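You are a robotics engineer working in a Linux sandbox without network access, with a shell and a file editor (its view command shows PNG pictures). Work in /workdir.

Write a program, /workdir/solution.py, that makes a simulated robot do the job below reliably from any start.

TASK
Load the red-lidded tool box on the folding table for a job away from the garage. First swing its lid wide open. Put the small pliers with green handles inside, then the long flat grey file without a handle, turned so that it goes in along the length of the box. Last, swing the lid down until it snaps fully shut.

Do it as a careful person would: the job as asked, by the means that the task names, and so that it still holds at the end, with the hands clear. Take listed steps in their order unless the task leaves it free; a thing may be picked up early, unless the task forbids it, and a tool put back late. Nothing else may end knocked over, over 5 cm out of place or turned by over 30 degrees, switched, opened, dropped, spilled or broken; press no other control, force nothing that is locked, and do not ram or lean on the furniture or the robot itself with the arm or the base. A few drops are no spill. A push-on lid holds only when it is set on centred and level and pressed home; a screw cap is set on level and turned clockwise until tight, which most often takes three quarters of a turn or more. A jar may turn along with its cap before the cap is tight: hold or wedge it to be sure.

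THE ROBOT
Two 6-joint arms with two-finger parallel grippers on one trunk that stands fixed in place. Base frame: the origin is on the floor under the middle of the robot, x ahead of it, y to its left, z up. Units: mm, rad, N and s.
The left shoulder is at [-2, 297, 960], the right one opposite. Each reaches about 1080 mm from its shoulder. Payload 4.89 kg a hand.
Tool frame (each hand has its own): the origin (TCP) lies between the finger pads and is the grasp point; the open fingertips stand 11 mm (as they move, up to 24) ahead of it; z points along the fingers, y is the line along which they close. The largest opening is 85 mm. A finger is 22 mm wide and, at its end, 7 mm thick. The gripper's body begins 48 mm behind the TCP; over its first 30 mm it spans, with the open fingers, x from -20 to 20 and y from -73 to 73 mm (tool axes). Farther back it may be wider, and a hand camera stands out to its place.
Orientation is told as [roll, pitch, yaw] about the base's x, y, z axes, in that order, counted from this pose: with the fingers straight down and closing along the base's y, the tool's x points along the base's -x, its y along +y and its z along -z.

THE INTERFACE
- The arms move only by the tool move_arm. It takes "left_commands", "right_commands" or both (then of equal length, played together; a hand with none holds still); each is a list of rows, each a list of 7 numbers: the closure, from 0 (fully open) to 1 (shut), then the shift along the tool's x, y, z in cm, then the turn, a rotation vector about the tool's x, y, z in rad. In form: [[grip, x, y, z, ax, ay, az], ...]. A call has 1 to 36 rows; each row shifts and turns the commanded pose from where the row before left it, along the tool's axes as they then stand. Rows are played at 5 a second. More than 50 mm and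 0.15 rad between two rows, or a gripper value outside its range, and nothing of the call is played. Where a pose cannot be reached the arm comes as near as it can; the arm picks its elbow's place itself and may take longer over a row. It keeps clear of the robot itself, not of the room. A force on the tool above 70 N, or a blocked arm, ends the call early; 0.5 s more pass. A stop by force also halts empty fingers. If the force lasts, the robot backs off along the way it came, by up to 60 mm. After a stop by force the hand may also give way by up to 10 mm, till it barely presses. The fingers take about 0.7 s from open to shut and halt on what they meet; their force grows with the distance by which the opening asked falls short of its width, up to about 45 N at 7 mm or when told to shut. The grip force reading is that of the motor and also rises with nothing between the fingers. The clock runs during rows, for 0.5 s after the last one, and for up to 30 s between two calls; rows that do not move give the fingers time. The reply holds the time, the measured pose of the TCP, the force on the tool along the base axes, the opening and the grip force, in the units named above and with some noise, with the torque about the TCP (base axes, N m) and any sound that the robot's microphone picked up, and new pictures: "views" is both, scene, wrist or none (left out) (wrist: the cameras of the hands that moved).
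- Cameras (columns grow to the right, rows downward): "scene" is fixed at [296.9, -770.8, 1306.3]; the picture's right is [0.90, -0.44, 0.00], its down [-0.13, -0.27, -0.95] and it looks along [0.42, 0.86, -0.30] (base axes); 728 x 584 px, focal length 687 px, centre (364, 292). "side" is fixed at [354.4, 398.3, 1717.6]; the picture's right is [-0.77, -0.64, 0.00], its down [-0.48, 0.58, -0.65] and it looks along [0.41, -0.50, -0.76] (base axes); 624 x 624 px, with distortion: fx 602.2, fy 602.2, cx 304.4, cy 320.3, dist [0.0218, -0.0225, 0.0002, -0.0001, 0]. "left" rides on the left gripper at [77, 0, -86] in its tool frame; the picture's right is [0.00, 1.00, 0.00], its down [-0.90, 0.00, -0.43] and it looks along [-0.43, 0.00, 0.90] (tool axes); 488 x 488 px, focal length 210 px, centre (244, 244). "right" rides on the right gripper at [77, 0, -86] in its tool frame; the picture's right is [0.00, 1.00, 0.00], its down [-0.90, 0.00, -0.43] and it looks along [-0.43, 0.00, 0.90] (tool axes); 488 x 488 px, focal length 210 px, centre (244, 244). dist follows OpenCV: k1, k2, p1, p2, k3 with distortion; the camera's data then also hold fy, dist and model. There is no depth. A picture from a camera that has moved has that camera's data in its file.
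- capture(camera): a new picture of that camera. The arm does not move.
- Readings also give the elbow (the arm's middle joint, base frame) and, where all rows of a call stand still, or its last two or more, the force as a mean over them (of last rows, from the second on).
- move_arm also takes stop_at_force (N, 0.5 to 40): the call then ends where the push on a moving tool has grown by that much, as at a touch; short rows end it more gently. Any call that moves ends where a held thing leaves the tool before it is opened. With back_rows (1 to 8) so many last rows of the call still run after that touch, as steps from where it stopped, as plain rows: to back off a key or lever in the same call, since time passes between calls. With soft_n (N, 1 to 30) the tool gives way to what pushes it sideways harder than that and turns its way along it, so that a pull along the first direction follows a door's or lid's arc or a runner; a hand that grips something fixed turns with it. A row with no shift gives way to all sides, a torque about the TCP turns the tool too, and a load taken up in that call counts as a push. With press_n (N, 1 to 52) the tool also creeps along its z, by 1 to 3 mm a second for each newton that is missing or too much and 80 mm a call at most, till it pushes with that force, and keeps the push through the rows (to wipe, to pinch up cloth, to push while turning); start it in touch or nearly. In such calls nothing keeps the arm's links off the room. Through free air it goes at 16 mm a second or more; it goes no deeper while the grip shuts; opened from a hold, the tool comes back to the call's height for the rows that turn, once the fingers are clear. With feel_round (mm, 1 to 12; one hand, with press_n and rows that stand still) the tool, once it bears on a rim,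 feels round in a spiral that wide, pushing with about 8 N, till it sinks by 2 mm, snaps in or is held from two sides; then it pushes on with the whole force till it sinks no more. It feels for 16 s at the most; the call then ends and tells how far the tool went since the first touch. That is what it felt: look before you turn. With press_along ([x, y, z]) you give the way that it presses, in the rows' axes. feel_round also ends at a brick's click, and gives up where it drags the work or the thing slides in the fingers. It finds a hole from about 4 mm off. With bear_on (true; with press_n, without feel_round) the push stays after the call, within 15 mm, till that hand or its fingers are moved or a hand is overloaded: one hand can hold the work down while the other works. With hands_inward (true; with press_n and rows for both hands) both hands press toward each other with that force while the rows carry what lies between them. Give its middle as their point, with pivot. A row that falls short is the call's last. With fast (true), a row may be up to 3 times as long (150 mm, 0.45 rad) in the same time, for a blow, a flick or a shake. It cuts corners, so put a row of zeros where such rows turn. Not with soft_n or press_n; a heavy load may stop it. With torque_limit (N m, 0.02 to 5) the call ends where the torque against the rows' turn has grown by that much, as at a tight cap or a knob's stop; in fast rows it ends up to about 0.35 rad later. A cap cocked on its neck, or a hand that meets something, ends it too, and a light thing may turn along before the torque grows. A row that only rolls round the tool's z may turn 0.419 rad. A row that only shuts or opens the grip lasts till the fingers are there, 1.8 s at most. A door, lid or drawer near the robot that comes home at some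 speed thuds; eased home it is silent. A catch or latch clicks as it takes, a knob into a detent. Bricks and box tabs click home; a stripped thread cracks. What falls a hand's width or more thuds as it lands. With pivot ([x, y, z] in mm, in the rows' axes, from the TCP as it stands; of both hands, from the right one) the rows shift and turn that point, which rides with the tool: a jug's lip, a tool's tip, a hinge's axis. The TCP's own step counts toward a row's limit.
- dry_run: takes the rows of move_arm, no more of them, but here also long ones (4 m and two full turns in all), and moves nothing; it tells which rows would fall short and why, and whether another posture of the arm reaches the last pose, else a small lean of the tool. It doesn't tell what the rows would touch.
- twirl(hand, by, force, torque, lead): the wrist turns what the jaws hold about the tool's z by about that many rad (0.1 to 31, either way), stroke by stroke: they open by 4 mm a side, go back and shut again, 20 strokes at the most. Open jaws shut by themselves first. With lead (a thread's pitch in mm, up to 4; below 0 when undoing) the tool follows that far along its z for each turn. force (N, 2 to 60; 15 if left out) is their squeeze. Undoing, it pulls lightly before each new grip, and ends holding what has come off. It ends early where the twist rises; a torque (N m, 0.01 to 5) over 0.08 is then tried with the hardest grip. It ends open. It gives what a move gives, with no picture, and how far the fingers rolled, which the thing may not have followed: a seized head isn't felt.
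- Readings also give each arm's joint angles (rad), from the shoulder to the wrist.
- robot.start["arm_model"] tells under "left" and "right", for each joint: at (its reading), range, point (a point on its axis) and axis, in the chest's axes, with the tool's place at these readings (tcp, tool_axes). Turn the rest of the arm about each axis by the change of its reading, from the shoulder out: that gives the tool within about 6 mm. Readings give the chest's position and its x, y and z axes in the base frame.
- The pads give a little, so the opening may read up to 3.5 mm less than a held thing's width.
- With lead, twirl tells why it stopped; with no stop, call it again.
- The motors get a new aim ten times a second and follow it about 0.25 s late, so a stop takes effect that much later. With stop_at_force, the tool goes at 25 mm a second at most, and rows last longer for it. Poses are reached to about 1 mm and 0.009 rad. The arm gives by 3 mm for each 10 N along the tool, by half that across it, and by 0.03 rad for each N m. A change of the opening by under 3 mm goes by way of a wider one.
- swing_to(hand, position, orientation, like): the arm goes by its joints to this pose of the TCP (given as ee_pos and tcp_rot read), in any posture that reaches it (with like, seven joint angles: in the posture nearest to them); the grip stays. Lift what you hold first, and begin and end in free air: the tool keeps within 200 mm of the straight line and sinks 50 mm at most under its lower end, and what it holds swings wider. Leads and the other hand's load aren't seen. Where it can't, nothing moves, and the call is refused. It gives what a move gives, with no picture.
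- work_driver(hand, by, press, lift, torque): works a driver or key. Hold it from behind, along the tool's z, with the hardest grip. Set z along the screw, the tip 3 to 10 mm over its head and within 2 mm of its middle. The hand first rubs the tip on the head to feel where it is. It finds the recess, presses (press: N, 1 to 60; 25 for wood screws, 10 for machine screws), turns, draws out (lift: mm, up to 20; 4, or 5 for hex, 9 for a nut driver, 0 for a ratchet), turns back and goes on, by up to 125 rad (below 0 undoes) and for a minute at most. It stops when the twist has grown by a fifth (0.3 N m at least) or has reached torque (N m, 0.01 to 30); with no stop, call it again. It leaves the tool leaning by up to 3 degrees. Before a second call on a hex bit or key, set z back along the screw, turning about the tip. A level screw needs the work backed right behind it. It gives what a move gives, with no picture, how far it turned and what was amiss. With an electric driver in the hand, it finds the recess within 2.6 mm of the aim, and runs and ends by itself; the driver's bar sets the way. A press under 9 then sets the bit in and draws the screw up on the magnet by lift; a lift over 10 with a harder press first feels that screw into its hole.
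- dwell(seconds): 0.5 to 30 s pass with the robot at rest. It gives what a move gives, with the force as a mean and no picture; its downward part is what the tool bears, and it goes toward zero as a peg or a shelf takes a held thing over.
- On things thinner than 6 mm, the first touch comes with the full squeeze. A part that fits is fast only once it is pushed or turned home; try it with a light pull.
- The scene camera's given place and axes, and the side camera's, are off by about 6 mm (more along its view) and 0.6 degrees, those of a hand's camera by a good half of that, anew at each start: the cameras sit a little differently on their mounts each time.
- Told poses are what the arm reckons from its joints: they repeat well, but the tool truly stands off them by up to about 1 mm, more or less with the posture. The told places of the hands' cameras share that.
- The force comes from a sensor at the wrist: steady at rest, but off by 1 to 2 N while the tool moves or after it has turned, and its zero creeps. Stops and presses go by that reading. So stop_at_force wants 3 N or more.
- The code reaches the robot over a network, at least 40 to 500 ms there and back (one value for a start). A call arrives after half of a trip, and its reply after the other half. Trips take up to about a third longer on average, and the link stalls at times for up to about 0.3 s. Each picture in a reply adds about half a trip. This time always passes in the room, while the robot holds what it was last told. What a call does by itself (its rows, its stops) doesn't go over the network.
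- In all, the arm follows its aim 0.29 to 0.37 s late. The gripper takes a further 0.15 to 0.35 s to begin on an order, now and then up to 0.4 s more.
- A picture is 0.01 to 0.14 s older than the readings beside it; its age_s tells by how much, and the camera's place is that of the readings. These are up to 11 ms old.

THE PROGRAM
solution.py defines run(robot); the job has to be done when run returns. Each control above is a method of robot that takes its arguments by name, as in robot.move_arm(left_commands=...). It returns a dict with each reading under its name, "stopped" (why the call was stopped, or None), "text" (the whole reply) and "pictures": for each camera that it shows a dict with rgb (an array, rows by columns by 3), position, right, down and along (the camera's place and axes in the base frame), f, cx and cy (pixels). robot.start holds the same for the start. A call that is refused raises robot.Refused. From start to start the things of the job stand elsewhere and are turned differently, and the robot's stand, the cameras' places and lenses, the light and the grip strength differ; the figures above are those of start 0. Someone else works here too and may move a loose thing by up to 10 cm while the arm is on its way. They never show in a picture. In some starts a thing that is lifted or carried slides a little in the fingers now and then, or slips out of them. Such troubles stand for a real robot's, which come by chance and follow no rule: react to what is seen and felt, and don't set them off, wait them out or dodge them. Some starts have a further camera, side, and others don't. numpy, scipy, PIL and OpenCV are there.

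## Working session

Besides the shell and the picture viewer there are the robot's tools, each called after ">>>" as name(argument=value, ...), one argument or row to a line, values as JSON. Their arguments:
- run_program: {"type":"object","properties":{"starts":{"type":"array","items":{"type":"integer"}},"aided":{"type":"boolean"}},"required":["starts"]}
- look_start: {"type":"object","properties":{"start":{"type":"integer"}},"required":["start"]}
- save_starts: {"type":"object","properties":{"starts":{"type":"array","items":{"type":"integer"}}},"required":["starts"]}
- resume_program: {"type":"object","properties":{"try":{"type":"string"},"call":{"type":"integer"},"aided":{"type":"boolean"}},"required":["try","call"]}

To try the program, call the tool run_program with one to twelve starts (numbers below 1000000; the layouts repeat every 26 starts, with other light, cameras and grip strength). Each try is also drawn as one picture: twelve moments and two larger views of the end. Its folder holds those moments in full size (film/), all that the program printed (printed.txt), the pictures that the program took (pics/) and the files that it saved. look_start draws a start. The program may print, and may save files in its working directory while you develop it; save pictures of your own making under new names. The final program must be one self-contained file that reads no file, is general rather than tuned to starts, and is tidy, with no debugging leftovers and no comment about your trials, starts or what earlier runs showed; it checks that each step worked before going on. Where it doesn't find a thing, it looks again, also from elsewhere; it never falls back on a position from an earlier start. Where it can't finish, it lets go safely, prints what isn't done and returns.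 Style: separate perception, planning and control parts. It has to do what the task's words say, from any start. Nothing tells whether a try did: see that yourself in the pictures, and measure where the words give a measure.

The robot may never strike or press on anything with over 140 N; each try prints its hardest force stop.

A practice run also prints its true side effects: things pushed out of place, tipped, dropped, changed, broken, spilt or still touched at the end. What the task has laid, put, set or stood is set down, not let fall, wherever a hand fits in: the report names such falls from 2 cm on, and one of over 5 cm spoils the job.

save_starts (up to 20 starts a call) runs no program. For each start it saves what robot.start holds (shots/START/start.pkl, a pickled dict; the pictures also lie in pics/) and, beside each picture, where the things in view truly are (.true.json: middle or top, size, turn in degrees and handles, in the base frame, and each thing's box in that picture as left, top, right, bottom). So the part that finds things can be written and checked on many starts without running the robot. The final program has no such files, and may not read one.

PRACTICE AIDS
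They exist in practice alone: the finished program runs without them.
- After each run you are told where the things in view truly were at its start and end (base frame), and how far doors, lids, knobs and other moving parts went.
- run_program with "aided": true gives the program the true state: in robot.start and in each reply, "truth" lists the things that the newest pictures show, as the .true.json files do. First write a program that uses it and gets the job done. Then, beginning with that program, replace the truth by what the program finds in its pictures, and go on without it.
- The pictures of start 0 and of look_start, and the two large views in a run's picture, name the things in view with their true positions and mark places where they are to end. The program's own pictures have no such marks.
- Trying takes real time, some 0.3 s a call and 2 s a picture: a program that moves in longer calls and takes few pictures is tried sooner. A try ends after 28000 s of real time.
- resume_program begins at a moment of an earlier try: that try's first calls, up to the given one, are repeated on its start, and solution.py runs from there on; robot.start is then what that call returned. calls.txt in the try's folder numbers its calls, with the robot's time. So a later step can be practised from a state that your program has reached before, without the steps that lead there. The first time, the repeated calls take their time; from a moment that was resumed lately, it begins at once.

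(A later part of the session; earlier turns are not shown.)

>>> run_program(
  starts=[99,100,101,102,103,104,105,106,107,108,109,110],
)

```text
start 99: the program ran to its end; ended at 429 s after 159 calls; force stops 0; side effects: none; picture: runs/028_start99/film.png
truly, at the start (base frame, mm): tool box lid middle [823.0, -102.0, 907.0], turned to -0.0 degrees (shut 0.0, open 105.0); small pliers middle [722.0, 163.0, 746.0], turned 113.0 degrees; tool box middle [825.0, -102.0, 802.0], turned -90.0 degrees; flat file middle [645.0, -83.0, 742.0], turned -94.0 degrees
truly, at the end (base frame, mm): tool box lid middle [827.0, -102.0, 907.0], turned to -0.0 degrees (shut 0.0, open 105.0); small pliers middle [858.0, -53.0, 751.0], turned 90.0 degrees; tool box middle [828.0, -102.0, 802.0], turned -90.0 degrees; flat file middle [810.0, -113.0, 747.0], turned -90.0 degrees
truly, parts that move: tool box lid turns from 0 (shut) to 105 (open) degrees: -0 at the start, -0 to 105 on the way, -0 at the end; small pliers handle turns from 0 (shut) to -28 (open) degrees: 0 at the start, -2.1 to 0 on the way, -1.7 at the end; circlip pliers handle turns from 0 (shut) to -28 (open) degrees: -0 at the start, -0 to -0 on the way, -0 at the end; grinding disc turns from 0 (shut) to 360 (open) degrees: -0 at the start, -0 to -0 on the way, -0 at the end; locking pliers lever turns from 0 (shut) to -25 (open) degrees: -0 at the start, -0 to -0 on the way, -0 at the end
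Trying to lay the pliers in the box: what the left hand held has left its fingers.
Trying to lay the file in the box: what the right hand held has left its fingers.
The box is loaded and shut.

start 100: the program ran to its end; ended at 354 s after 120 calls; force stops 0; side effects: none; picture: runs/028_start100/film.png
truly, at the start (base frame, mm): tool box lid middle [773.0, -102.0, 907.0], turned to -0.0 degrees (shut 0.0, open 105.0); small pliers middle [672.0, 163.0, 746.0], turned 113.0 degrees; tool box middle [775.0, -102.0, 802.0], turned -90.0 degrees; flat file middle [582.0, 14.0, 742.0], turned -101.0 degrees
truly, at the end (base frame, mm): tool box lid middle [775.0, -103.0, 907.0], turned to -0.0 degrees (shut 0.0, open 105.0); small pliers middle [804.0, -54.0, 751.0], turned 91.0 degrees; tool box middle [777.0, -103.0, 802.0], turned -90.0 degrees; flat file middle [758.0, -116.0, 747.0], turned -90.0 degrees
truly, parts that move: tool box lid turns from 0 (shut) to 105 (open) degrees: -0 at the start, -0 to 105 on the way, -0 at the end; small pliers handle turns from 0 (shut) to -28 (open) degrees: 0 at the start, -1.5 to 0 on the way, -1.1 at the end; circlip pliers handle turns from 0 (shut) to -28 (open) degrees: -0 at the start, -0 to -0 on the way, -0 at the end; grinding disc turns from 0 (shut) to 360 (open) degrees: -0 at the start, -0 to -0 on the way, -0 at the end; locking pliers lever turns from 0 (shut) to -25 (open) degrees: -0 at the start, -0 to -0 on the way, -0 at the end
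Trying to lay the file in the box: what the right hand held has left its fingers.
The box is loaded and shut.

start 101: the program ran to its end; ended at 277 s after 100 calls; force stops 0; side effects: none; picture: runs/028_start101/film.png
truly, at the start (base frame, mm): tool box lid middle [756.0, -79.0, 907.0], turned to -0.0 degrees (shut 0.0, open 105.0); small pliers middle [672.0, 213.0, 746.0], turned 113.0 degrees; tool box middle [757.0, -79.0, 801.0], turned -91.0 degrees; flat file middle [631.0, 110.0, 742.0], turned -91.0 degrees
truly, at the end (base frame, mm): tool box lid middle [757.0, -79.0, 907.0], turned to -0.0 degrees (shut 0.0, open 105.0); small pliers middle [787.0, 13.0, 750.0], turned 91.0 degrees; tool box middle [758.0, -79.0, 801.0], turned -91.0 degrees; flat file middle [743.0, -104.0, 746.0], turned -90.0 degrees
truly, parts that move: tool box lid turns from 0 (shut) to 105 (open) degrees: -0 at the start, -0 to 105 on the way, -0 at the end; small pliers handle turns from 0 (shut) to -28 (open) degrees: 0 at the start, -0.5 to 0 on the way, 0 at the end; grinding disc turns from 0 (shut) to 360 (open) degrees: -0 at the start, -0 to -0 on the way, -0 at the end; locking pliers lever turns from 0 (shut) to -25 (open) degrees: -0 at the start, -0 to -0 on the way, -0 at the end; circlip pliers handle turns from 0 (shut) to -28 (open) degrees: -0 at the start, -0 to -0 on the way, -0 at the end
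The box is loaded and shut.

start 102: the program ran to its end; ended at 239 s after 91 calls; force stops 0; side effects: none; picture: runs/028_start102/film.png
truly, at the start (base frame, mm): tool box lid middle [823.0, -103.0, 907.0], turned to -0.0 degrees (shut 0.0, open 105.0); small pliers middle [722.0, 163.0, 746.0], turned 113.0 degrees; tool box middle [825.0, -103.0, 802.0], turned -90.0 degrees; flat file middle [626.0, 255.0, 742.0], turned 85.0 degrees
truly, at the end (base frame, mm): tool box lid middle [826.0, -101.0, 907.0], turned to -0.0 degrees (shut 0.0, open 105.0); small pliers middle [857.0, -52.0, 751.0], turned 90.0 degrees; tool box middle [827.0, -101.0, 802.0], turned -90.0 degrees; flat file middle [810.0, -59.0, 747.0], turned 90.0 degrees
truly, parts that move: tool box lid turns from 0 (shut) to 105 (open) degrees: -0 at the start, -0 to 105 on the way, -0 at the end; small pliers handle turns from 0 (shut) to -28 (open) degrees: 0 at the start, -1.6 to 0 on the way, -1.5 at the end; circlip pliers handle turns from 0 (shut) to -28 (open) degrees: -0 at the start, -0 to -0 on the way, -0 at the end; grinding disc turns from 0 (shut) to 360 (open) degrees: -0 at the start, -0 to -0 on the way, -0 at the end; locking pliers lever turns from 0 (shut) to -25 (open) degrees: -0 at the start, -0 to -0 on the way, -0 at the end; lighter key slides from 0 (shut) to 3 (open) mm: -0 at the start, -0 to -0 on the way, -0 at the end
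The box is loaded and shut.

start 103: the program ran to its end; ended at 262 s after 100 calls; force stops 0; side effects: none; picture: runs/028_start103/film.png
truly, at the start (base frame, mm): tool box lid middle [773.0, -52.0, 907.0], turned to -0.0 degrees (shut 0.0, open 105.0); small pliers middle [672.0, 213.0, 746.0], turned 113.0 degrees; tool box middle [775.0, -52.0, 802.0], turned -90.0 degrees; flat file middle [592.0, 68.0, 742.0], turned -95.0 degrees
truly, at the end (base frame, mm): tool box lid middle [774.0, -51.0, 907.0], turned to -0.0 degrees (shut 0.0, open 105.0); small pliers middle [805.0, -2.0, 751.0], turned 91.0 degrees; tool box middle [776.0, -51.0, 802.0], turned -90.0 degrees; flat file middle [761.0, -75.0, 747.0], turned -90.0 degrees
truly, parts that move: tool box lid turns from 0 (shut) to 105 (open) degrees: -0 at the start, -0 to 105 on the way, -0 at the end; small pliers handle turns from 0 (shut) to -28 (open) degrees: 0 at the start, -0.6 to 0 on the way, -0.5 at the end; circlip pliers handle turns from 0 (shut) to -28 (open) degrees: -0 at the start, -0 to -0 on the way, -0 at the end; grinding disc turns from 0 (shut) to 360 (open) degrees: -0 at the start, -0 to -0 on the way, -0 at the end; locking pliers lever turns from 0 (shut) to -25 (open) degrees: -0 at the start, -0 to -0 on the way, -0 at the end
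The box is loaded and shut.

start 104: the program ran to its end; ended at 415 s after 167 calls; force stops 0; side effects: none; picture: runs/028_start104/film.png
truly, at the start (base frame, mm): tool box lid middle [823.0, -102.0, 907.0], turned to -0.0 degrees (shut 0.0, open 105.0); small pliers middle [722.0, 163.0, 746.0], turned 113.0 degrees; tool box middle [825.0, -102.0, 802.0], turned -90.0 degrees; flat file middle [625.0, 55.0, 742.0], turned -95.0 degrees
truly, at the end (base frame, mm): tool box lid middle [827.0, -103.0, 907.0], turned to -0.0 degrees (shut 0.0, open 105.0); small pliers middle [860.0, -12.0, 751.0], turned 93.0 degrees; tool box middle [828.0, -103.0, 802.0], turned -90.0 degrees; flat file middle [816.0, -114.0, 747.0], turned -90.0 degrees
truly, parts that move: tool box lid turns from 0 (shut) to 105 (open) degrees: -0 at the start, -0 to 105 on the way, -0 at the end; small pliers handle turns from 0 (shut) to -28 (open) degrees: 0 at the start, -4.6 to 0 on the way, -4 at the end; circlip pliers handle turns from 0 (shut) to -28 (open) degrees: -0 at the start, -0 to -0 on the way, -0 at the end; grinding disc turns from 0 (shut) to 360 (open) degrees: -0 at the start, -0 to -0 on the way, -0 at the end; locking pliers lever turns from 0 (shut) to -25 (open) degrees: -0 at the start, -0 to -0 on the way, -0 at the end
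Trying to lay the pliers in the box: the hand is no longer over the pliers.
Trying to lay the file in the box: what the right hand held has left its fingers.
Trying to lay the file in the box: what the right hand held has left its fingers.
The box is loaded and shut.

start 105: the program ran to its end; ended at 322 s after 112 calls; force stops 0; side effects: none; picture: runs/028_start105/film.png
truly, at the start (base frame, mm): tool box lid middle [773.0, -102.0, 907.0], turned to -0.0 degrees (shut 0.0, open 105.0); small pliers middle [672.0, 163.0, 746.0], turned 113.0 degrees; tool box middle [775.0, -102.0, 802.0], turned -90.0 degrees; flat file middle [596.0, 43.0, 742.0], turned -90.0 degrees
truly, at the end (base frame, mm): tool box lid middle [774.0, -102.0, 907.0], turned to -0.0 degrees (shut 0.0, open 105.0); small pliers middle [803.0, -54.0, 751.0], turned 90.0 degrees; tool box middle [776.0, -102.0, 802.0], turned -90.0 degrees; flat file middle [757.0, -125.0, 747.0], turned -90.0 degrees
truly, parts that move: tool box lid turns from 0 (shut) to 105 (open) degrees: -0 at the start, -0 to 105 on the way, -0 at the end; small pliers handle turns from 0 (shut) to -28 (open) degrees: 0 at the start, -1 to 0 on the way, -1 at the end; circlip pliers handle turns from 0 (shut) to -28 (open) degrees: -0 at the start, -0 to -0 on the way, -0 at the end; grinding disc turns from 0 (shut) to 360 (open) degrees: -0 at the start, -0 to -0 on the way, -0 at the end; locking pliers lever turns from 0 (shut) to -25 (open) degrees: -0 at the start, -0 to -0 on the way, -0 at the end
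The box is loaded and shut.

start 106: the program ran to its end; ended at 241 s after 91 calls; force stops 0; side effects: none; picture: runs/028_start106/film.png
truly, at the start (base frame, mm): tool box lid middle [773.0, -102.0, 907.0], turned to -0.0 degrees (shut 0.0, open 105.0); small pliers middle [672.0, 163.0, 746.0], turned 113.0 degrees; tool box middle [775.0, -102.0, 802.0], turned -90.0 degrees; flat file middle [574.0, 74.0, 742.0], turned -92.0 degrees
truly, at the end (base frame, mm): tool box lid middle [774.0, -100.0, 907.0], turned to -0.0 degrees (shut 0.0, open 105.0); small pliers middle [803.0, -48.0, 751.0], turned 90.0 degrees; tool box middle [776.0, -100.0, 802.0], turned -90.0 degrees; flat file middle [755.0, -110.0, 747.0], turned -90.0 degrees
truly, parts that move: tool box lid turns from 0 (shut) to 105 (open) degrees: -0 at the start, -0 to 105 on the way, -0 at the end; small pliers handle turns from 0 (shut) to -28 (open) degrees: 0 at the start, -0.9 to 0 on the way, -0.9 at the end; circlip pliers handle turns from 0 (shut) to -28 (open) degrees: -0 at the start, -0 to -0 on the way, -0 at the end; grinding disc turns from 0 (shut) to 360 (open) degrees: -0 at the start, -0 to -0 on the way, -0 at the end; locking pliers lever turns from 0 (shut) to -25 (open) degrees: -0 at the start, -0 to -0 on the way, -0 at the end
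The box is loaded and shut.

start 107: the program ran to its end; ended at 237 s after 90 calls; force stops 0; side effects: none; picture: runs/028_start107/film.png
truly, at the start (base frame, mm): tool box lid middle [773.0, -53.0, 907.0], turned to -0.0 degrees (shut 0.0, open 105.0); small pliers middle [672.0, 213.0, 746.0], turned 113.0 degrees; tool box middle [775.0, -53.0, 802.0], turned -90.0 degrees; flat file middle [592.0, -38.0, 742.0], turned -81.0 degrees
truly, at the end (base frame, mm): tool box lid middle [774.0, -52.0, 907.0], turned to -0.0 degrees (shut 0.0, open 105.0); small pliers middle [806.0, -5.0, 751.0], turned 90.0 degrees; tool box middle [776.0, -52.0, 802.0], turned -90.0 degrees; flat file middle [761.0, -74.0, 747.0], turned -91.0 degrees
truly, parts that move: tool box lid turns from 0 (shut) to 105 (open) degrees: -0 at the start, -0 to 105 on the way, -0 at the end; small pliers handle turns from 0 (shut) to -28 (open) degrees: 0 at the start, -1.5 to 0 on the way, -0.9 at the end; circlip pliers handle turns from 0 (shut) to -28 (open) degrees: -0 at the start, -0 to -0 on the way, -0 at the end; grinding disc turns from 0 (shut) to 360 (open) degrees: -0 at the start, -0 to -0 on the way, -0 at the end; locking pliers lever turns from 0 (shut) to -25 (open) degrees: -0 at the start, -0 to -0 on the way, -0 at the end
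The box is loaded and shut.

start 108: the program ran to its end; ended at 317 s after 111 calls; force stops 0; side effects: none; picture: runs/028_start108/film.png
truly, at the start (base frame, mm): tool box lid middle [823.0, -103.0, 907.0], turned to -0.0 degrees (shut 0.0, open 105.0); small pliers middle [722.0, 163.0, 746.0], turned 113.0 degrees; tool box middle [825.0, -103.0, 802.0], turned -90.0 degrees; flat file middle [642.0, 80.0, 742.0], turned -86.0 degrees
truly, at the end (base frame, mm): tool box lid middle [826.0, -100.0, 907.0], turned to -0.0 degrees (shut 0.0, open 105.0); small pliers middle [858.0, -52.0, 751.0], turned 90.0 degrees; tool box middle [828.0, -100.0, 802.0], turned -90.0 degrees; flat file middle [814.0, -124.0, 747.0], turned -91.0 degrees
truly, parts that move: tool box lid turns from 0 (shut) to 105 (open) degrees: -0 at the start, -0 to 105 on the way, -0 at the end; small pliers handle turns from 0 (shut) to -28 (open) degrees: 0 at the start, -2 to 0 on the way, -2 at the end; circlip pliers handle turns from 0 (shut) to -28 (open) degrees: -0 at the start, -0 to -0 on the way, -0 at the end; grinding disc turns from 0 (shut) to 360 (open) degrees: -0 at the start, -0 to -0 on the way, -0 at the end; locking pliers lever turns from 0 (shut) to -25 (open) degrees: -0 at the start, -0 to -0 on the way, -0 at the end
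Trying to lay the pliers in the box: what the left hand held has left its fingers.
The box is loaded and shut.

start 109: the program ran to its end; ended at 290 s after 99 calls; force stops 0; side effects: none; picture: runs/028_start109/film.png
truly, at the start (base frame, mm): tool box lid middle [823.0, -53.0, 907.0], turned to -0.0 degrees (shut 0.0, open 105.0); small pliers middle [722.0, 213.0, 746.0], turned 113.0 degrees; tool box middle [825.0, -53.0, 802.0], turned -90.0 degrees; flat file middle [674.0, -1.0, 742.0], turned -97.0 degrees
truly, at the end (base frame, mm): tool box lid middle [827.0, -52.0, 907.0], turned to -0.0 degrees (shut 0.0, open 105.0); small pliers middle [859.0, -1.0, 751.0], turned 90.0 degrees; tool box middle [829.0, -52.0, 802.0], turned -90.0 degrees; flat file middle [812.0, -59.0, 747.0], turned -91.0 degrees
truly, parts that move: tool box lid turns from 0 (shut) to 105 (open) degrees: -0 at the start, -0 to 105 on the way, -0 at the end; small pliers handle turns from 0 (shut) to -28 (open) degrees: 0 at the start, -1.3 to 0 on the way, -1.3 at the end; circlip pliers handle turns from 0 (shut) to -28 (open) degrees: -0 at the start, -0 to -0 on the way, -0 at the end; grinding disc turns from 0 (shut) to 360 (open) degrees: -0 at the start, -0 to -0 on the way, -0 at the end; locking pliers lever turns from 0 (shut) to -25 (open) degrees: -0 at the start, -0 to -0 on the way, -0 at the end
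The box is loaded and shut.

start 110: the program ran to its end; ended at 302 s after 114 calls; force stops 0; side effects: none; picture: runs/028_start110/film.png
truly, at the start (base frame, mm): tool box lid middle [773.0, -52.0, 907.0], turned to -0.0 degrees (shut 0.0, open 105.0); small pliers middle [672.0, 213.0, 746.0], turned 113.0 degrees; tool box middle [775.0, -52.0, 802.0], turned -90.0 degrees; flat file middle [622.0, -17.0, 742.0], turned -94.0 degrees
truly, at the end (base frame, mm): tool box lid middle [775.0, -51.0, 907.0], turned to -0.0 degrees (shut 0.0, open 105.0); small pliers middle [807.0, 43.0, 751.0], turned 95.0 degrees; tool box middle [777.0, -51.0, 802.0], turned -90.0 degrees; flat file middle [762.0, -61.0, 747.0], turned -90.0 degrees
truly, parts that move: tool box lid turns from 0 (shut) to 105 (open) degrees: -0 at the start, -0 to 105 on the way, -0 at the end; small pliers handle turns from 0 (shut) to -28 (open) degrees: 0 at the start, -7.9 to 0 on the way, -7.6 at the end; circlip pliers handle turns from 0 (shut) to -28 (open) degrees: -0 at the start, -0 to -0 on the way, -0 at the end; grinding disc turns from 0 (shut) to 360 (open) degrees: -0 at the start, -0 to -0 on the way, -0 at the end; locking pliers lever turns from 0 (shut) to -25 (open) degrees: -0 at the start, -0 to -0 on the way, -0 at the end
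Trying to lay the pliers in the box: the hand is no longer over the pliers.
The box is loaded and shut.
```

View /workdir/runs/028_start104/film.png

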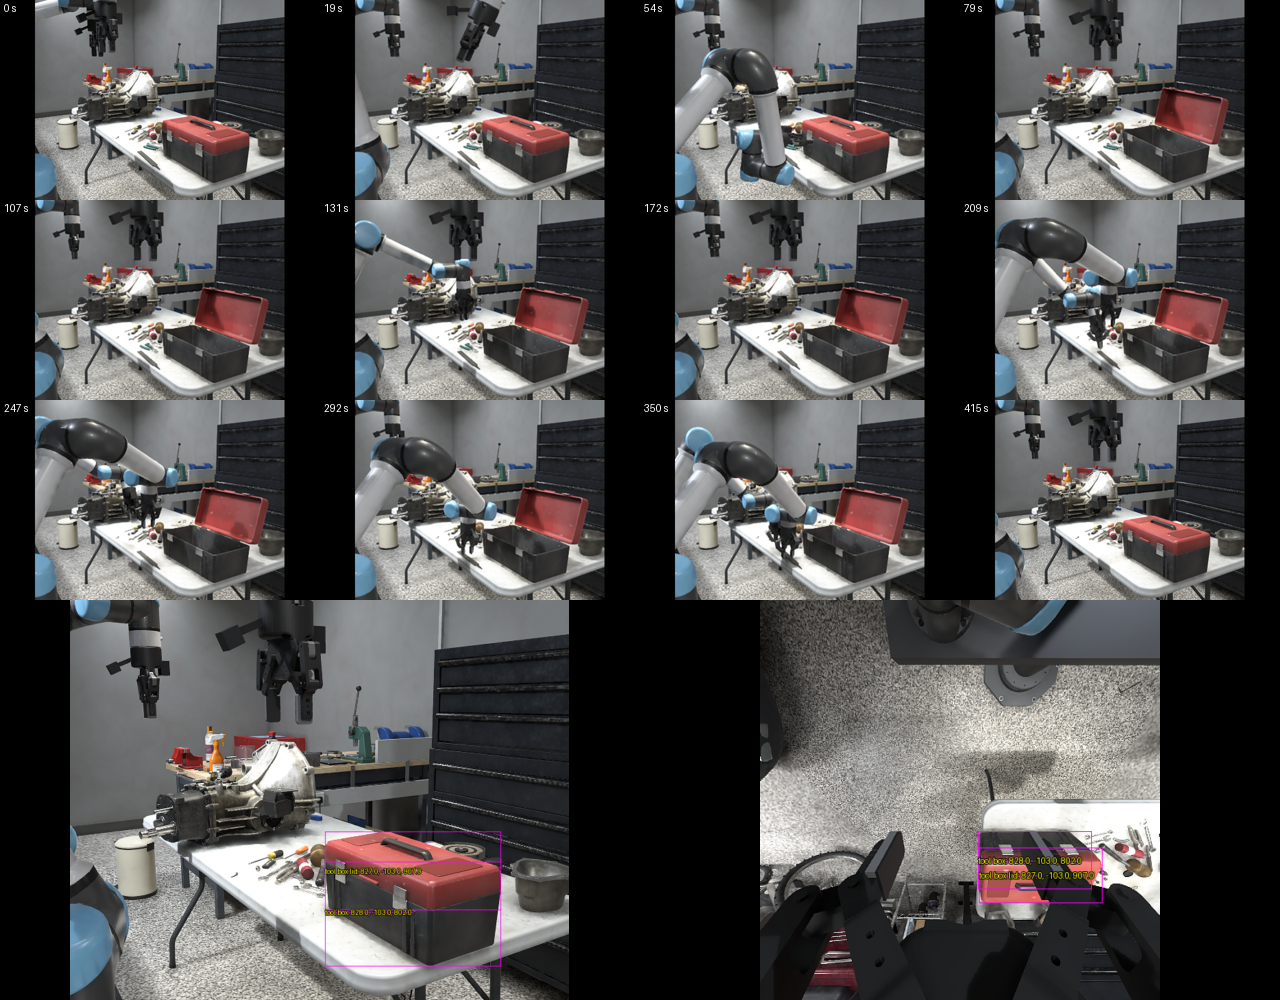

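View /workdir/runs/028_start99/film.png

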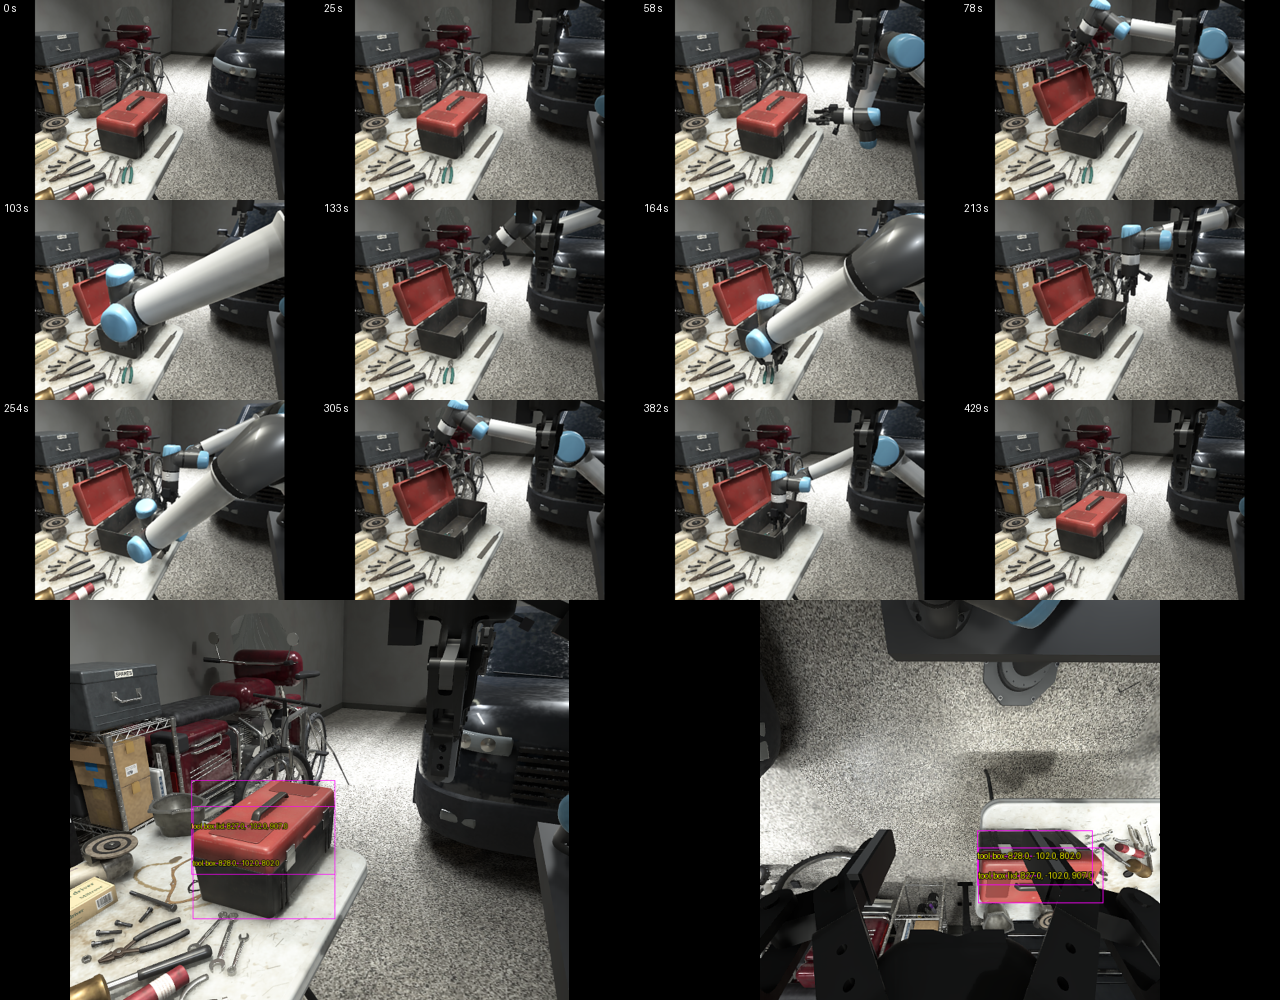

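```bash
cd /workdir; grep -n "open(" solution.py; for s in 99 100 104 108; do echo "== $s"; ls runs/028_start$s/pics | tr '\n' ' '; echo; done; head -5 runs/028_start104/calls.txt; ls runs/028_start104
```

```text
1233:    def lid_is_open(self):
== 99
000_left.json 000_left.png 000_right.json 000_right.png 000_scene.json 000_scene.png 000_side.json 000_side.png 002_left.json 002_left.png 005_left.json 005_left.png 009_right.json 009_right.png 012_right.json 012_right.png 017_right.json 017_right.png 019_right.json 019_right.png 022_right.json 022_right.png 025_right.json 025_right.png 035_right.json 035_right.png 040_left.json 040_left.png 055_left.json 055_left.png 069_right.json 069_right.png 071_right.json 071_right.png 076_left.json 076_left.png 082_left.json 082_left.png 100_right.json 100_right.png 103_right.json 103_right.png 114_right.json 114_right.png 122_left.json 122_left.png 143_right.json 143_right.png 146_right.json 146_right.png 149_right.json 149_right.png 156_left.json 156_left.png 181_right.json 181_right.png 183_right.json 183_right.png 185_right.json 185_right.png 194_right.json 194_right.png 
== 100
000_left.json 000_left.png 000_right.json 000_right.png 000_scene.json 000_scene.png 000_side.json 000_side.png 003_left.json 003_left.png 005_left.json 005_left.png 009_right.json 009_right.png 012_right.json 012_right.png 016_right.json 016_right.png 019_right.json 019_right.png 021_right.json 021_right.png 024_right.json 024_right.png 034_right.json 034_right.png 039_left.json 039_left.png 045_left.json 045_left.png 064_right.json 064_right.png 067_right.json 067_right.png 075_left.json 075_left.png 098_right.json 098_right.png 101_right.json 101_right.png 104_right.json 104_right.png 112_left.json 112_left.png 137_right.json 137_right.png 139_right.json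 139_right.png 142_right.json 142_right.png 150_right.json 150_right.png 
== 104
000_left.json 000_left.png 000_right.json 000_right.png 000_scene.json 000_scene.png 000_side.json 000_side.png 003_left.json 003_left.png 005_left.json 005_left.png 009_right.json 009_right.png 012_right.json 012_right.png 016_right.json 016_right.png 019_right.json 019_right.png 021_right.json 021_right.png 024_right.json 024_right.png 033_right.json 033_right.png 038_left.json 038_left.png 052_left.json 052_left.png 058_right.json 058_right.png 061_right.json 061_right.png 066_left.json 066_left.png 071_left.json 071_left.png 087_left.json 087_left.png 092_right.json 092_right.png 100_left.json 100_left.png 115_right.json 115_right.png 117_right.json 117_right.png 121_right.json 121_right.png 128_left.json 128_left.png 150_right.json 150_right.png 152_right.json 152_right.png 155_right.json 155_right.png 162_left.json 162_left.png 187_right.json 187_right.png 189_right.json 189_right.png 191_right.json 191_right.png 199_right.json 199_right.png 
== 108
000_left.json 000_left.png 000_right.json 000_right.png 000_scene.json 000_scene.png 000_side.json 000_side.png 003_left.json 003_left.png 005_left.json 005_left.png 009_right.json 009_right.png 012_right.json 012_right.png 017_right.json 017_right.png 019_right.json 019_right.png 022_right.json 022_right.png 025_right.json 025_right.png 035_right.json 035_right.png 040_left.json 040_left.png 046_left.json 046_left.png 060_right.json 060_right.png 062_right.json 062_right.png 067_left.json 067_left.png 073_left.json 073_left.png 090_right.json 090_right.png 093_right.json 093_right.png 101_left.json 101_left.png 127_right.json 127_right.png 129_right.json 129_right.png 131_right.json 131_right.png 139_right.json 139_right.png 
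1 6.4 s move_arm
2 6.5 s capture
3 10.7 s move_arm
4 10.8 s capture
5 14.3 s move_arm
calls.txt
film
film.png
pics
printed.txt
solution.py
```

```bash
cd /workdir && python - <<'E'
import glob,cv2,numpy as np
tiles=[]
for s in range(99,111):
    p=sorted(glob.glob(f'runs/028_start{s}/pics/*.png'))[-4]
    im=cv2.imread(p); im=cv2.resize(im[40:400],(440,325))
    im=np.clip(255*(im/255.0)**0.7,0,255).astype(np.uint8)
    cv2.putText(im,str(s),(5,25),0,0.9,(0,255,255),2); tiles.append(im)
cv2.imwrite('v/inside_028.png',np.vstack([np.hstack(tiles[i:i+3]) for i in range(0,12,3)]))
E
for s in 99 100 104 108; do echo == $s; grep -v "move_arm$\|capture$\|dry_run$" runs/028_start$s/calls.txt | head -20; done
```

```text
== 99
== 100
== 104
== 108
```

View /workdir/v/inside_028.png

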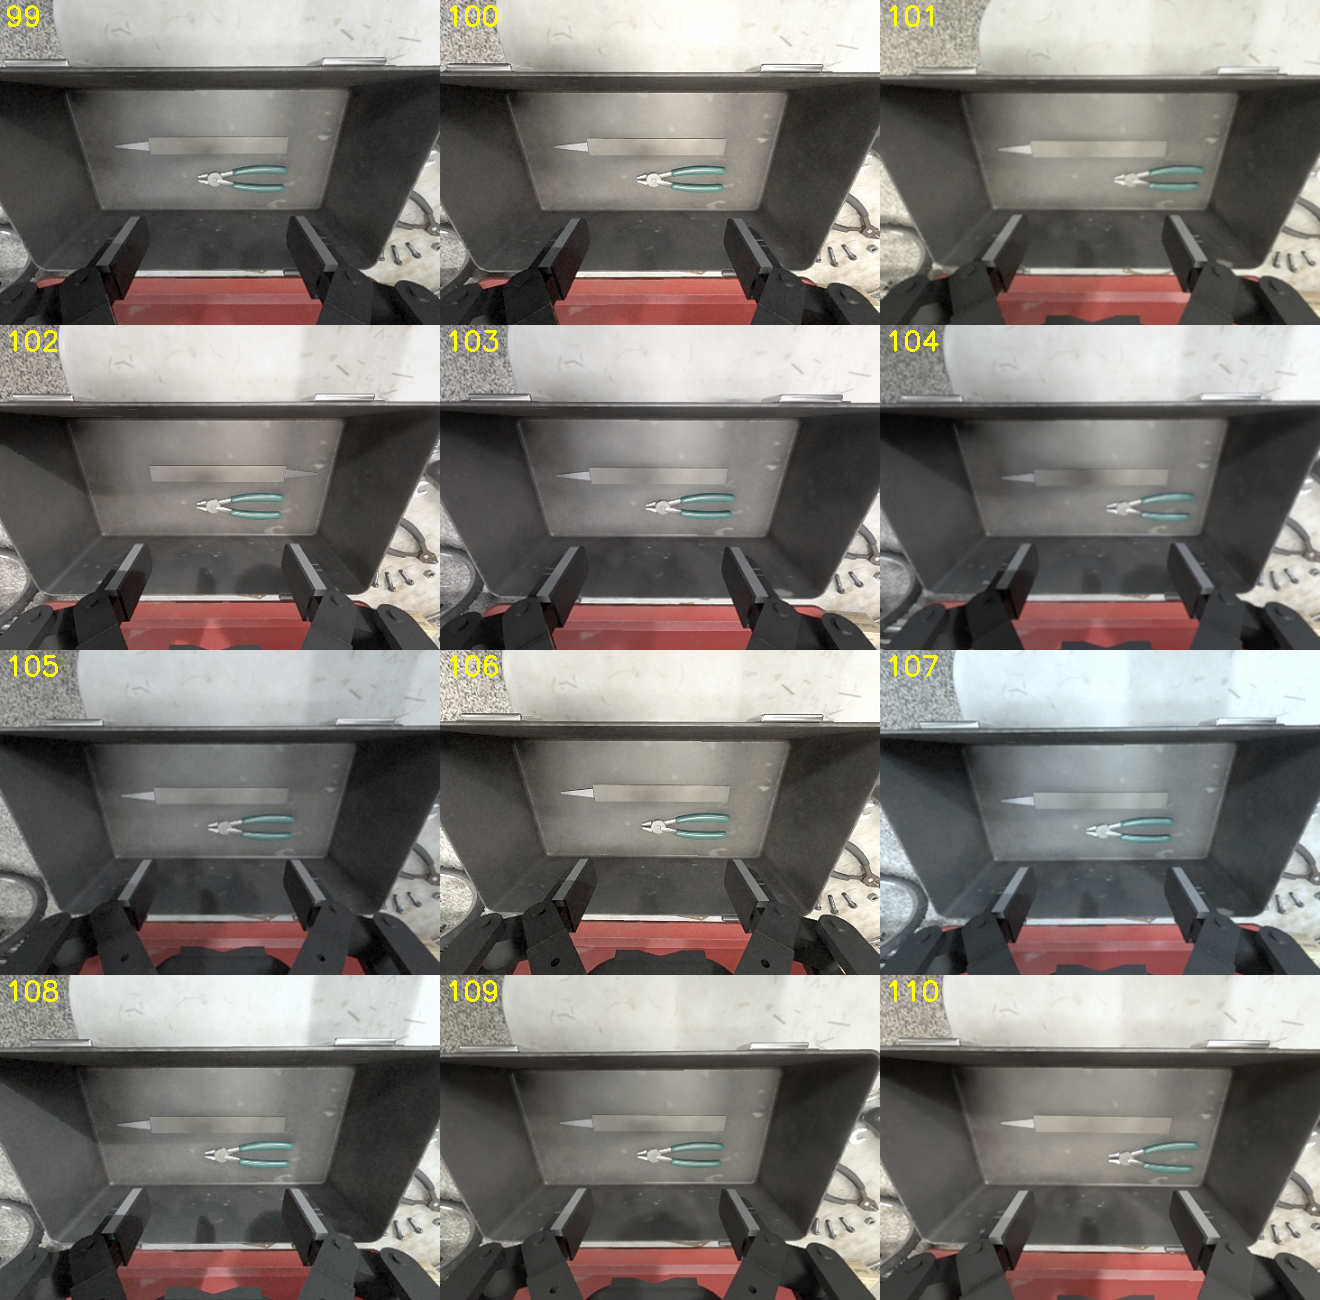

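>>> run_program(
  starts=[111,112,113,114,115,116,117],
)

```text
start 111: the program ran to its end; ended at 242 s after 91 calls; force stops 0; side effects: none; picture: runs/029_start111/film.png
truly, at the start (base frame, mm): tool box lid middle [773.0, -53.0, 907.0], turned to -0.0 degrees (shut 0.0, open 105.0); small pliers middle [672.0, 213.0, 746.0], turned 113.0 degrees; tool box middle [775.0, -53.0, 802.0], turned -90.0 degrees; flat file middle [601.0, 253.0, 742.0], turned -91.0 degrees
truly, at the end (base frame, mm): tool box lid middle [775.0, -53.0, 907.0], turned to -0.0 degrees (shut 0.0, open 105.0); small pliers middle [805.0, -5.0, 751.0], turned 91.0 degrees; tool box middle [776.0, -53.0, 802.0], turned -90.0 degrees; flat file middle [763.0, -80.0, 747.0], turned -90.0 degrees
truly, parts that move: tool box lid turns from 0 (shut) to 105 (open) degrees: -0 at the start, -0 to 105 on the way, -0 at the end; small pliers handle turns from 0 (shut) to -28 (open) degrees: 0 at the start, -0.9 to 0 on the way, -0.8 at the end; circlip pliers handle turns from 0 (shut) to -28 (open) degrees: -0 at the start, -0 to -0 on the way, -0 at the end; grinding disc turns from 0 (shut) to 360 (open) degrees: -0 at the start, -0 to -0 on the way, -0 at the end; locking pliers lever turns from 0 (shut) to -25 (open) degrees: -0 at the start, -0 to -0 on the way, -0 at the end
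The box is loaded and shut.

start 112: the program ran to its end; ended at 247 s after 88 calls; force stops 0; side effects: none; picture: runs/029_start112/film.png
truly, at the start (base frame, mm): tool box lid middle [773.0, -152.0, 907.0], turned to -0.0 degrees (shut 0.0, open 105.0); small pliers middle [672.0, 113.0, 746.0], turned 113.0 degrees; tool box middle [775.0, -152.0, 802.0], turned -90.0 degrees; flat file middle [582.0, 61.0, 742.0], turned -86.0 degrees
truly, at the end (base frame, mm): tool box lid middle [775.0, -151.0, 907.0], turned to -0.0 degrees (shut 0.0, open 105.0); small pliers middle [805.0, -102.0, 751.0], turned 91.0 degrees; tool box middle [776.0, -151.0, 802.0], turned -90.0 degrees; flat file middle [758.0, -163.0, 747.0], turned -90.0 degrees
truly, parts that move: tool box lid turns from 0 (shut) to 105 (open) degrees: -0 at the start, -0 to 105 on the way, -0 at the end; small pliers handle turns from 0 (shut) to -28 (open) degrees: 0 at the start, -0.9 to 0 on the way, -0.9 at the end; circlip pliers handle turns from 0 (shut) to -28 (open) degrees: -0 at the start, -0 to -0 on the way, -0 at the end; grinding disc turns from 0 (shut) to 360 (open) degrees: -0 at the start, -0 to -0 on the way, -0 at the end; locking pliers lever turns from 0 (shut) to -25 (open) degrees: -0 at the start, -0 to -0 on the way, -0 at the end
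The box is loaded and shut.

start 113: the program ran to its end; ended at 232 s after 90 calls; force stops 0; side effects: none; picture: runs/029_start113/film.png
truly, at the start (base frame, mm): tool box lid middle [773.0, -102.0, 907.0], turned to -0.0 degrees (shut 0.0, open 105.0); small pliers middle [672.0, 163.0, 746.0], turned 113.0 degrees; tool box middle [775.0, -102.0, 802.0], turned -90.0 degrees; flat file middle [589.0, 95.0, 742.0], turned -88.0 degrees
truly, at the end (base frame, mm): tool box lid middle [775.0, -100.0, 907.0], turned to -0.0 degrees (shut 0.0, open 105.0); small pliers middle [805.0, -49.0, 751.0], turned 90.0 degrees; tool box middle [777.0, -100.0, 802.0], turned -90.0 degrees; flat file middle [759.0, -109.0, 747.0], turned -90.0 degrees
truly, parts that move: tool box lid turns from 0 (shut) to 105 (open) degrees: -0 at the start, -0 to 105 on the way, -0 at the end; small pliers handle turns from 0 (shut) to -28 (open) degrees: 0 at the start, -1.3 to 0 on the way, -1.3 at the end; circlip pliers handle turns from 0 (shut) to -28 (open) degrees: -0 at the start, -0 to -0 on the way, -0 at the end; grinding disc turns from 0 (shut) to 360 (open) degrees: -0 at the start, -0 to -0 on the way, -0 at the end; locking pliers lever turns from 0 (shut) to -25 (open) degrees: -0 at the start, -0 to -0 on the way, -0 at the end
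The box is loaded and shut.

start 114: the program ran to its end; ended at 257 s after 105 calls; force stops 0; side effects: none; picture: runs/029_start114/film.png
truly, at the start (base frame, mm): tool box lid middle [823.0, -102.0, 907.0], turned to -0.0 degrees (shut 0.0, open 105.0); small pliers middle [722.0, 163.0, 746.0], turned 113.0 degrees; tool box middle [825.0, -102.0, 802.0], turned -90.0 degrees; flat file middle [642.0, 14.0, 742.0], turned -93.0 degrees
truly, at the end (base frame, mm): tool box lid middle [825.0, -101.0, 907.0], turned to -0.0 degrees (shut 0.0, open 105.0); small pliers middle [859.0, -9.0, 751.0], turned 98.0 degrees; tool box middle [826.0, -101.0, 802.0], turned -90.0 degrees; flat file middle [812.0, -112.0, 747.0], turned -89.0 degrees
truly, parts that move: tool box lid turns from 0 (shut) to 105 (open) degrees: -0 at the start, -0 to 105 on the way, -0 at the end; small pliers handle turns from 0 (shut) to -28 (open) degrees: 0 at the start, -13.4 to 0 on the way, -13.1 at the end; circlip pliers handle turns from 0 (shut) to -28 (open) degrees: -0 at the start, -0 to -0 on the way, -0 at the end; grinding disc turns from 0 (shut) to 360 (open) degrees: -0 at the start, -0 to -0 on the way, -0 at the end; locking pliers lever turns from 0 (shut) to -25 (open) degrees: -0 at the start, -0 to -0 on the way, -0 at the end
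Trying to lay the pliers in the box: the hand is no longer over the pliers.
The box is loaded and shut.

start 115: the program ran to its end; ended at 254 s after 99 calls; force stops 0; side effects: none; picture: runs/029_start115/film.png
truly, at the start (base frame, mm): tool box lid middle [773.0, -103.0, 907.0], turned to -0.0 degrees (shut 0.0, open 105.0); small pliers middle [672.0, 163.0, 746.0], turned 113.0 degrees; tool box middle [775.0, -103.0, 802.0], turned -90.0 degrees; flat file middle [596.0, -44.0, 742.0], turned -105.0 degrees
truly, at the end (base frame, mm): tool box lid middle [777.0, -103.0, 907.0], turned to -0.0 degrees (shut 0.0, open 105.0); small pliers middle [810.0, -54.0, 751.0], turned 90.0 degrees; tool box middle [779.0, -103.0, 802.0], turned -90.0 degrees; flat file middle [766.0, -126.0, 747.0], turned -91.0 degrees
truly, parts that move: tool box lid turns from 0 (shut) to 105 (open) degrees: -0 at the start, -0 to 105 on the way, -0 at the end; small pliers handle turns from 0 (shut) to -28 (open) degrees: 0 at the start, -1.1 to 0 on the way, -1 at the end; circlip pliers handle turns from 0 (shut) to -28 (open) degrees: -0 at the start, -0 to -0 on the way, -0 at the end; grinding disc turns from 0 (shut) to 360 (open) degrees: -0 at the start, -0 to -0 on the way, -0 at the end; locking pliers lever turns from 0 (shut) to -25 (open) degrees: -0 at the start, -0 to -0 on the way, -0 at the end
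The box is loaded and shut.

start 116: the program ran to its end; ended at 230 s after 88 calls; force stops 0; side effects: none; picture: runs/029_start116/film.png
truly, at the start (base frame, mm): tool box lid middle [773.0, -153.0, 907.0], turned to -0.0 degrees (shut 0.0, open 105.0); small pliers middle [672.0, 113.0, 746.0], turned 113.0 degrees; tool box middle [775.0, -153.0, 802.0], turned -90.0 degrees; flat file middle [579.0, 47.0, 742.0], turned -95.0 degrees
truly, at the end (base frame, mm): tool box lid middle [775.0, -152.0, 907.0], turned to -0.0 degrees (shut 0.0, open 105.0); small pliers middle [805.0, -104.0, 751.0], turned 91.0 degrees; tool box middle [777.0, -152.0, 802.0], turned -90.0 degrees; flat file middle [758.0, -178.0, 747.0], turned -90.0 degrees
truly, parts that move: tool box lid turns from 0 (shut) to 105 (open) degrees: -0 at the start, -0 to 105 on the way, -0 at the end; small pliers handle turns from 0 (shut) to -28 (open) degrees: 0 at the start, -1.5 to 0 on the way, -1.3 at the end; circlip pliers handle turns from 0 (shut) to -28 (open) degrees: -0 at the start, -0 to -0 on the way, -0 at the end; grinding disc turns from 0 (shut) to 360 (open) degrees: -0 at the start, -0 to -0 on the way, -0 at the end; locking pliers lever turns from 0 (shut) to -25 (open) degrees: -0 at the start, -0 to -0 on the way, -0 at the end
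The box is loaded and shut.

start 117: the program ran to its end; ended at 227 s after 90 calls; force stops 0; side effects: none; picture: runs/029_start117/film.png
truly, at the start (base frame, mm): tool box lid middle [773.0, -102.0, 907.0], turned to -0.0 degrees (shut 0.0, open 105.0); small pliers middle [672.0, 163.0, 746.0], turned 113.0 degrees; tool box middle [775.0, -102.0, 802.0], turned -90.0 degrees; flat file middle [582.0, -52.0, 742.0], turned -87.0 degrees
truly, at the end (base frame, mm): tool box lid middle [776.0, -99.0, 907.0], turned to -0.0 degrees (shut 0.0, open 105.0); small pliers middle [806.0, -48.0, 751.0], turned 90.0 degrees; tool box middle [777.0, -99.0, 802.0], turned -90.0 degrees; flat file middle [759.0, -109.0, 747.0], turned -90.0 degrees
truly, parts that move: tool box lid turns from 0 (shut) to 105 (open) degrees: -0 at the start, -0 to 105 on the way, -0 at the end; small pliers handle turns from 0 (shut) to -28 (open) degrees: 0 at the start, -1.5 to 0 on the way, -1.4 at the end; circlip pliers handle turns from 0 (shut) to -28 (open) degrees: -0 at the start, -0 to -0 on the way, -0 at the end; grinding disc turns from 0 (shut) to 360 (open) degrees: -0 at the start, -0 to -0 on the way, -0 at the end; locking pliers lever turns from 0 (shut) to -25 (open) degrees: -0 at the start, -0 to -0 on the way, -0 at the end
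The box is loaded and shut.
```

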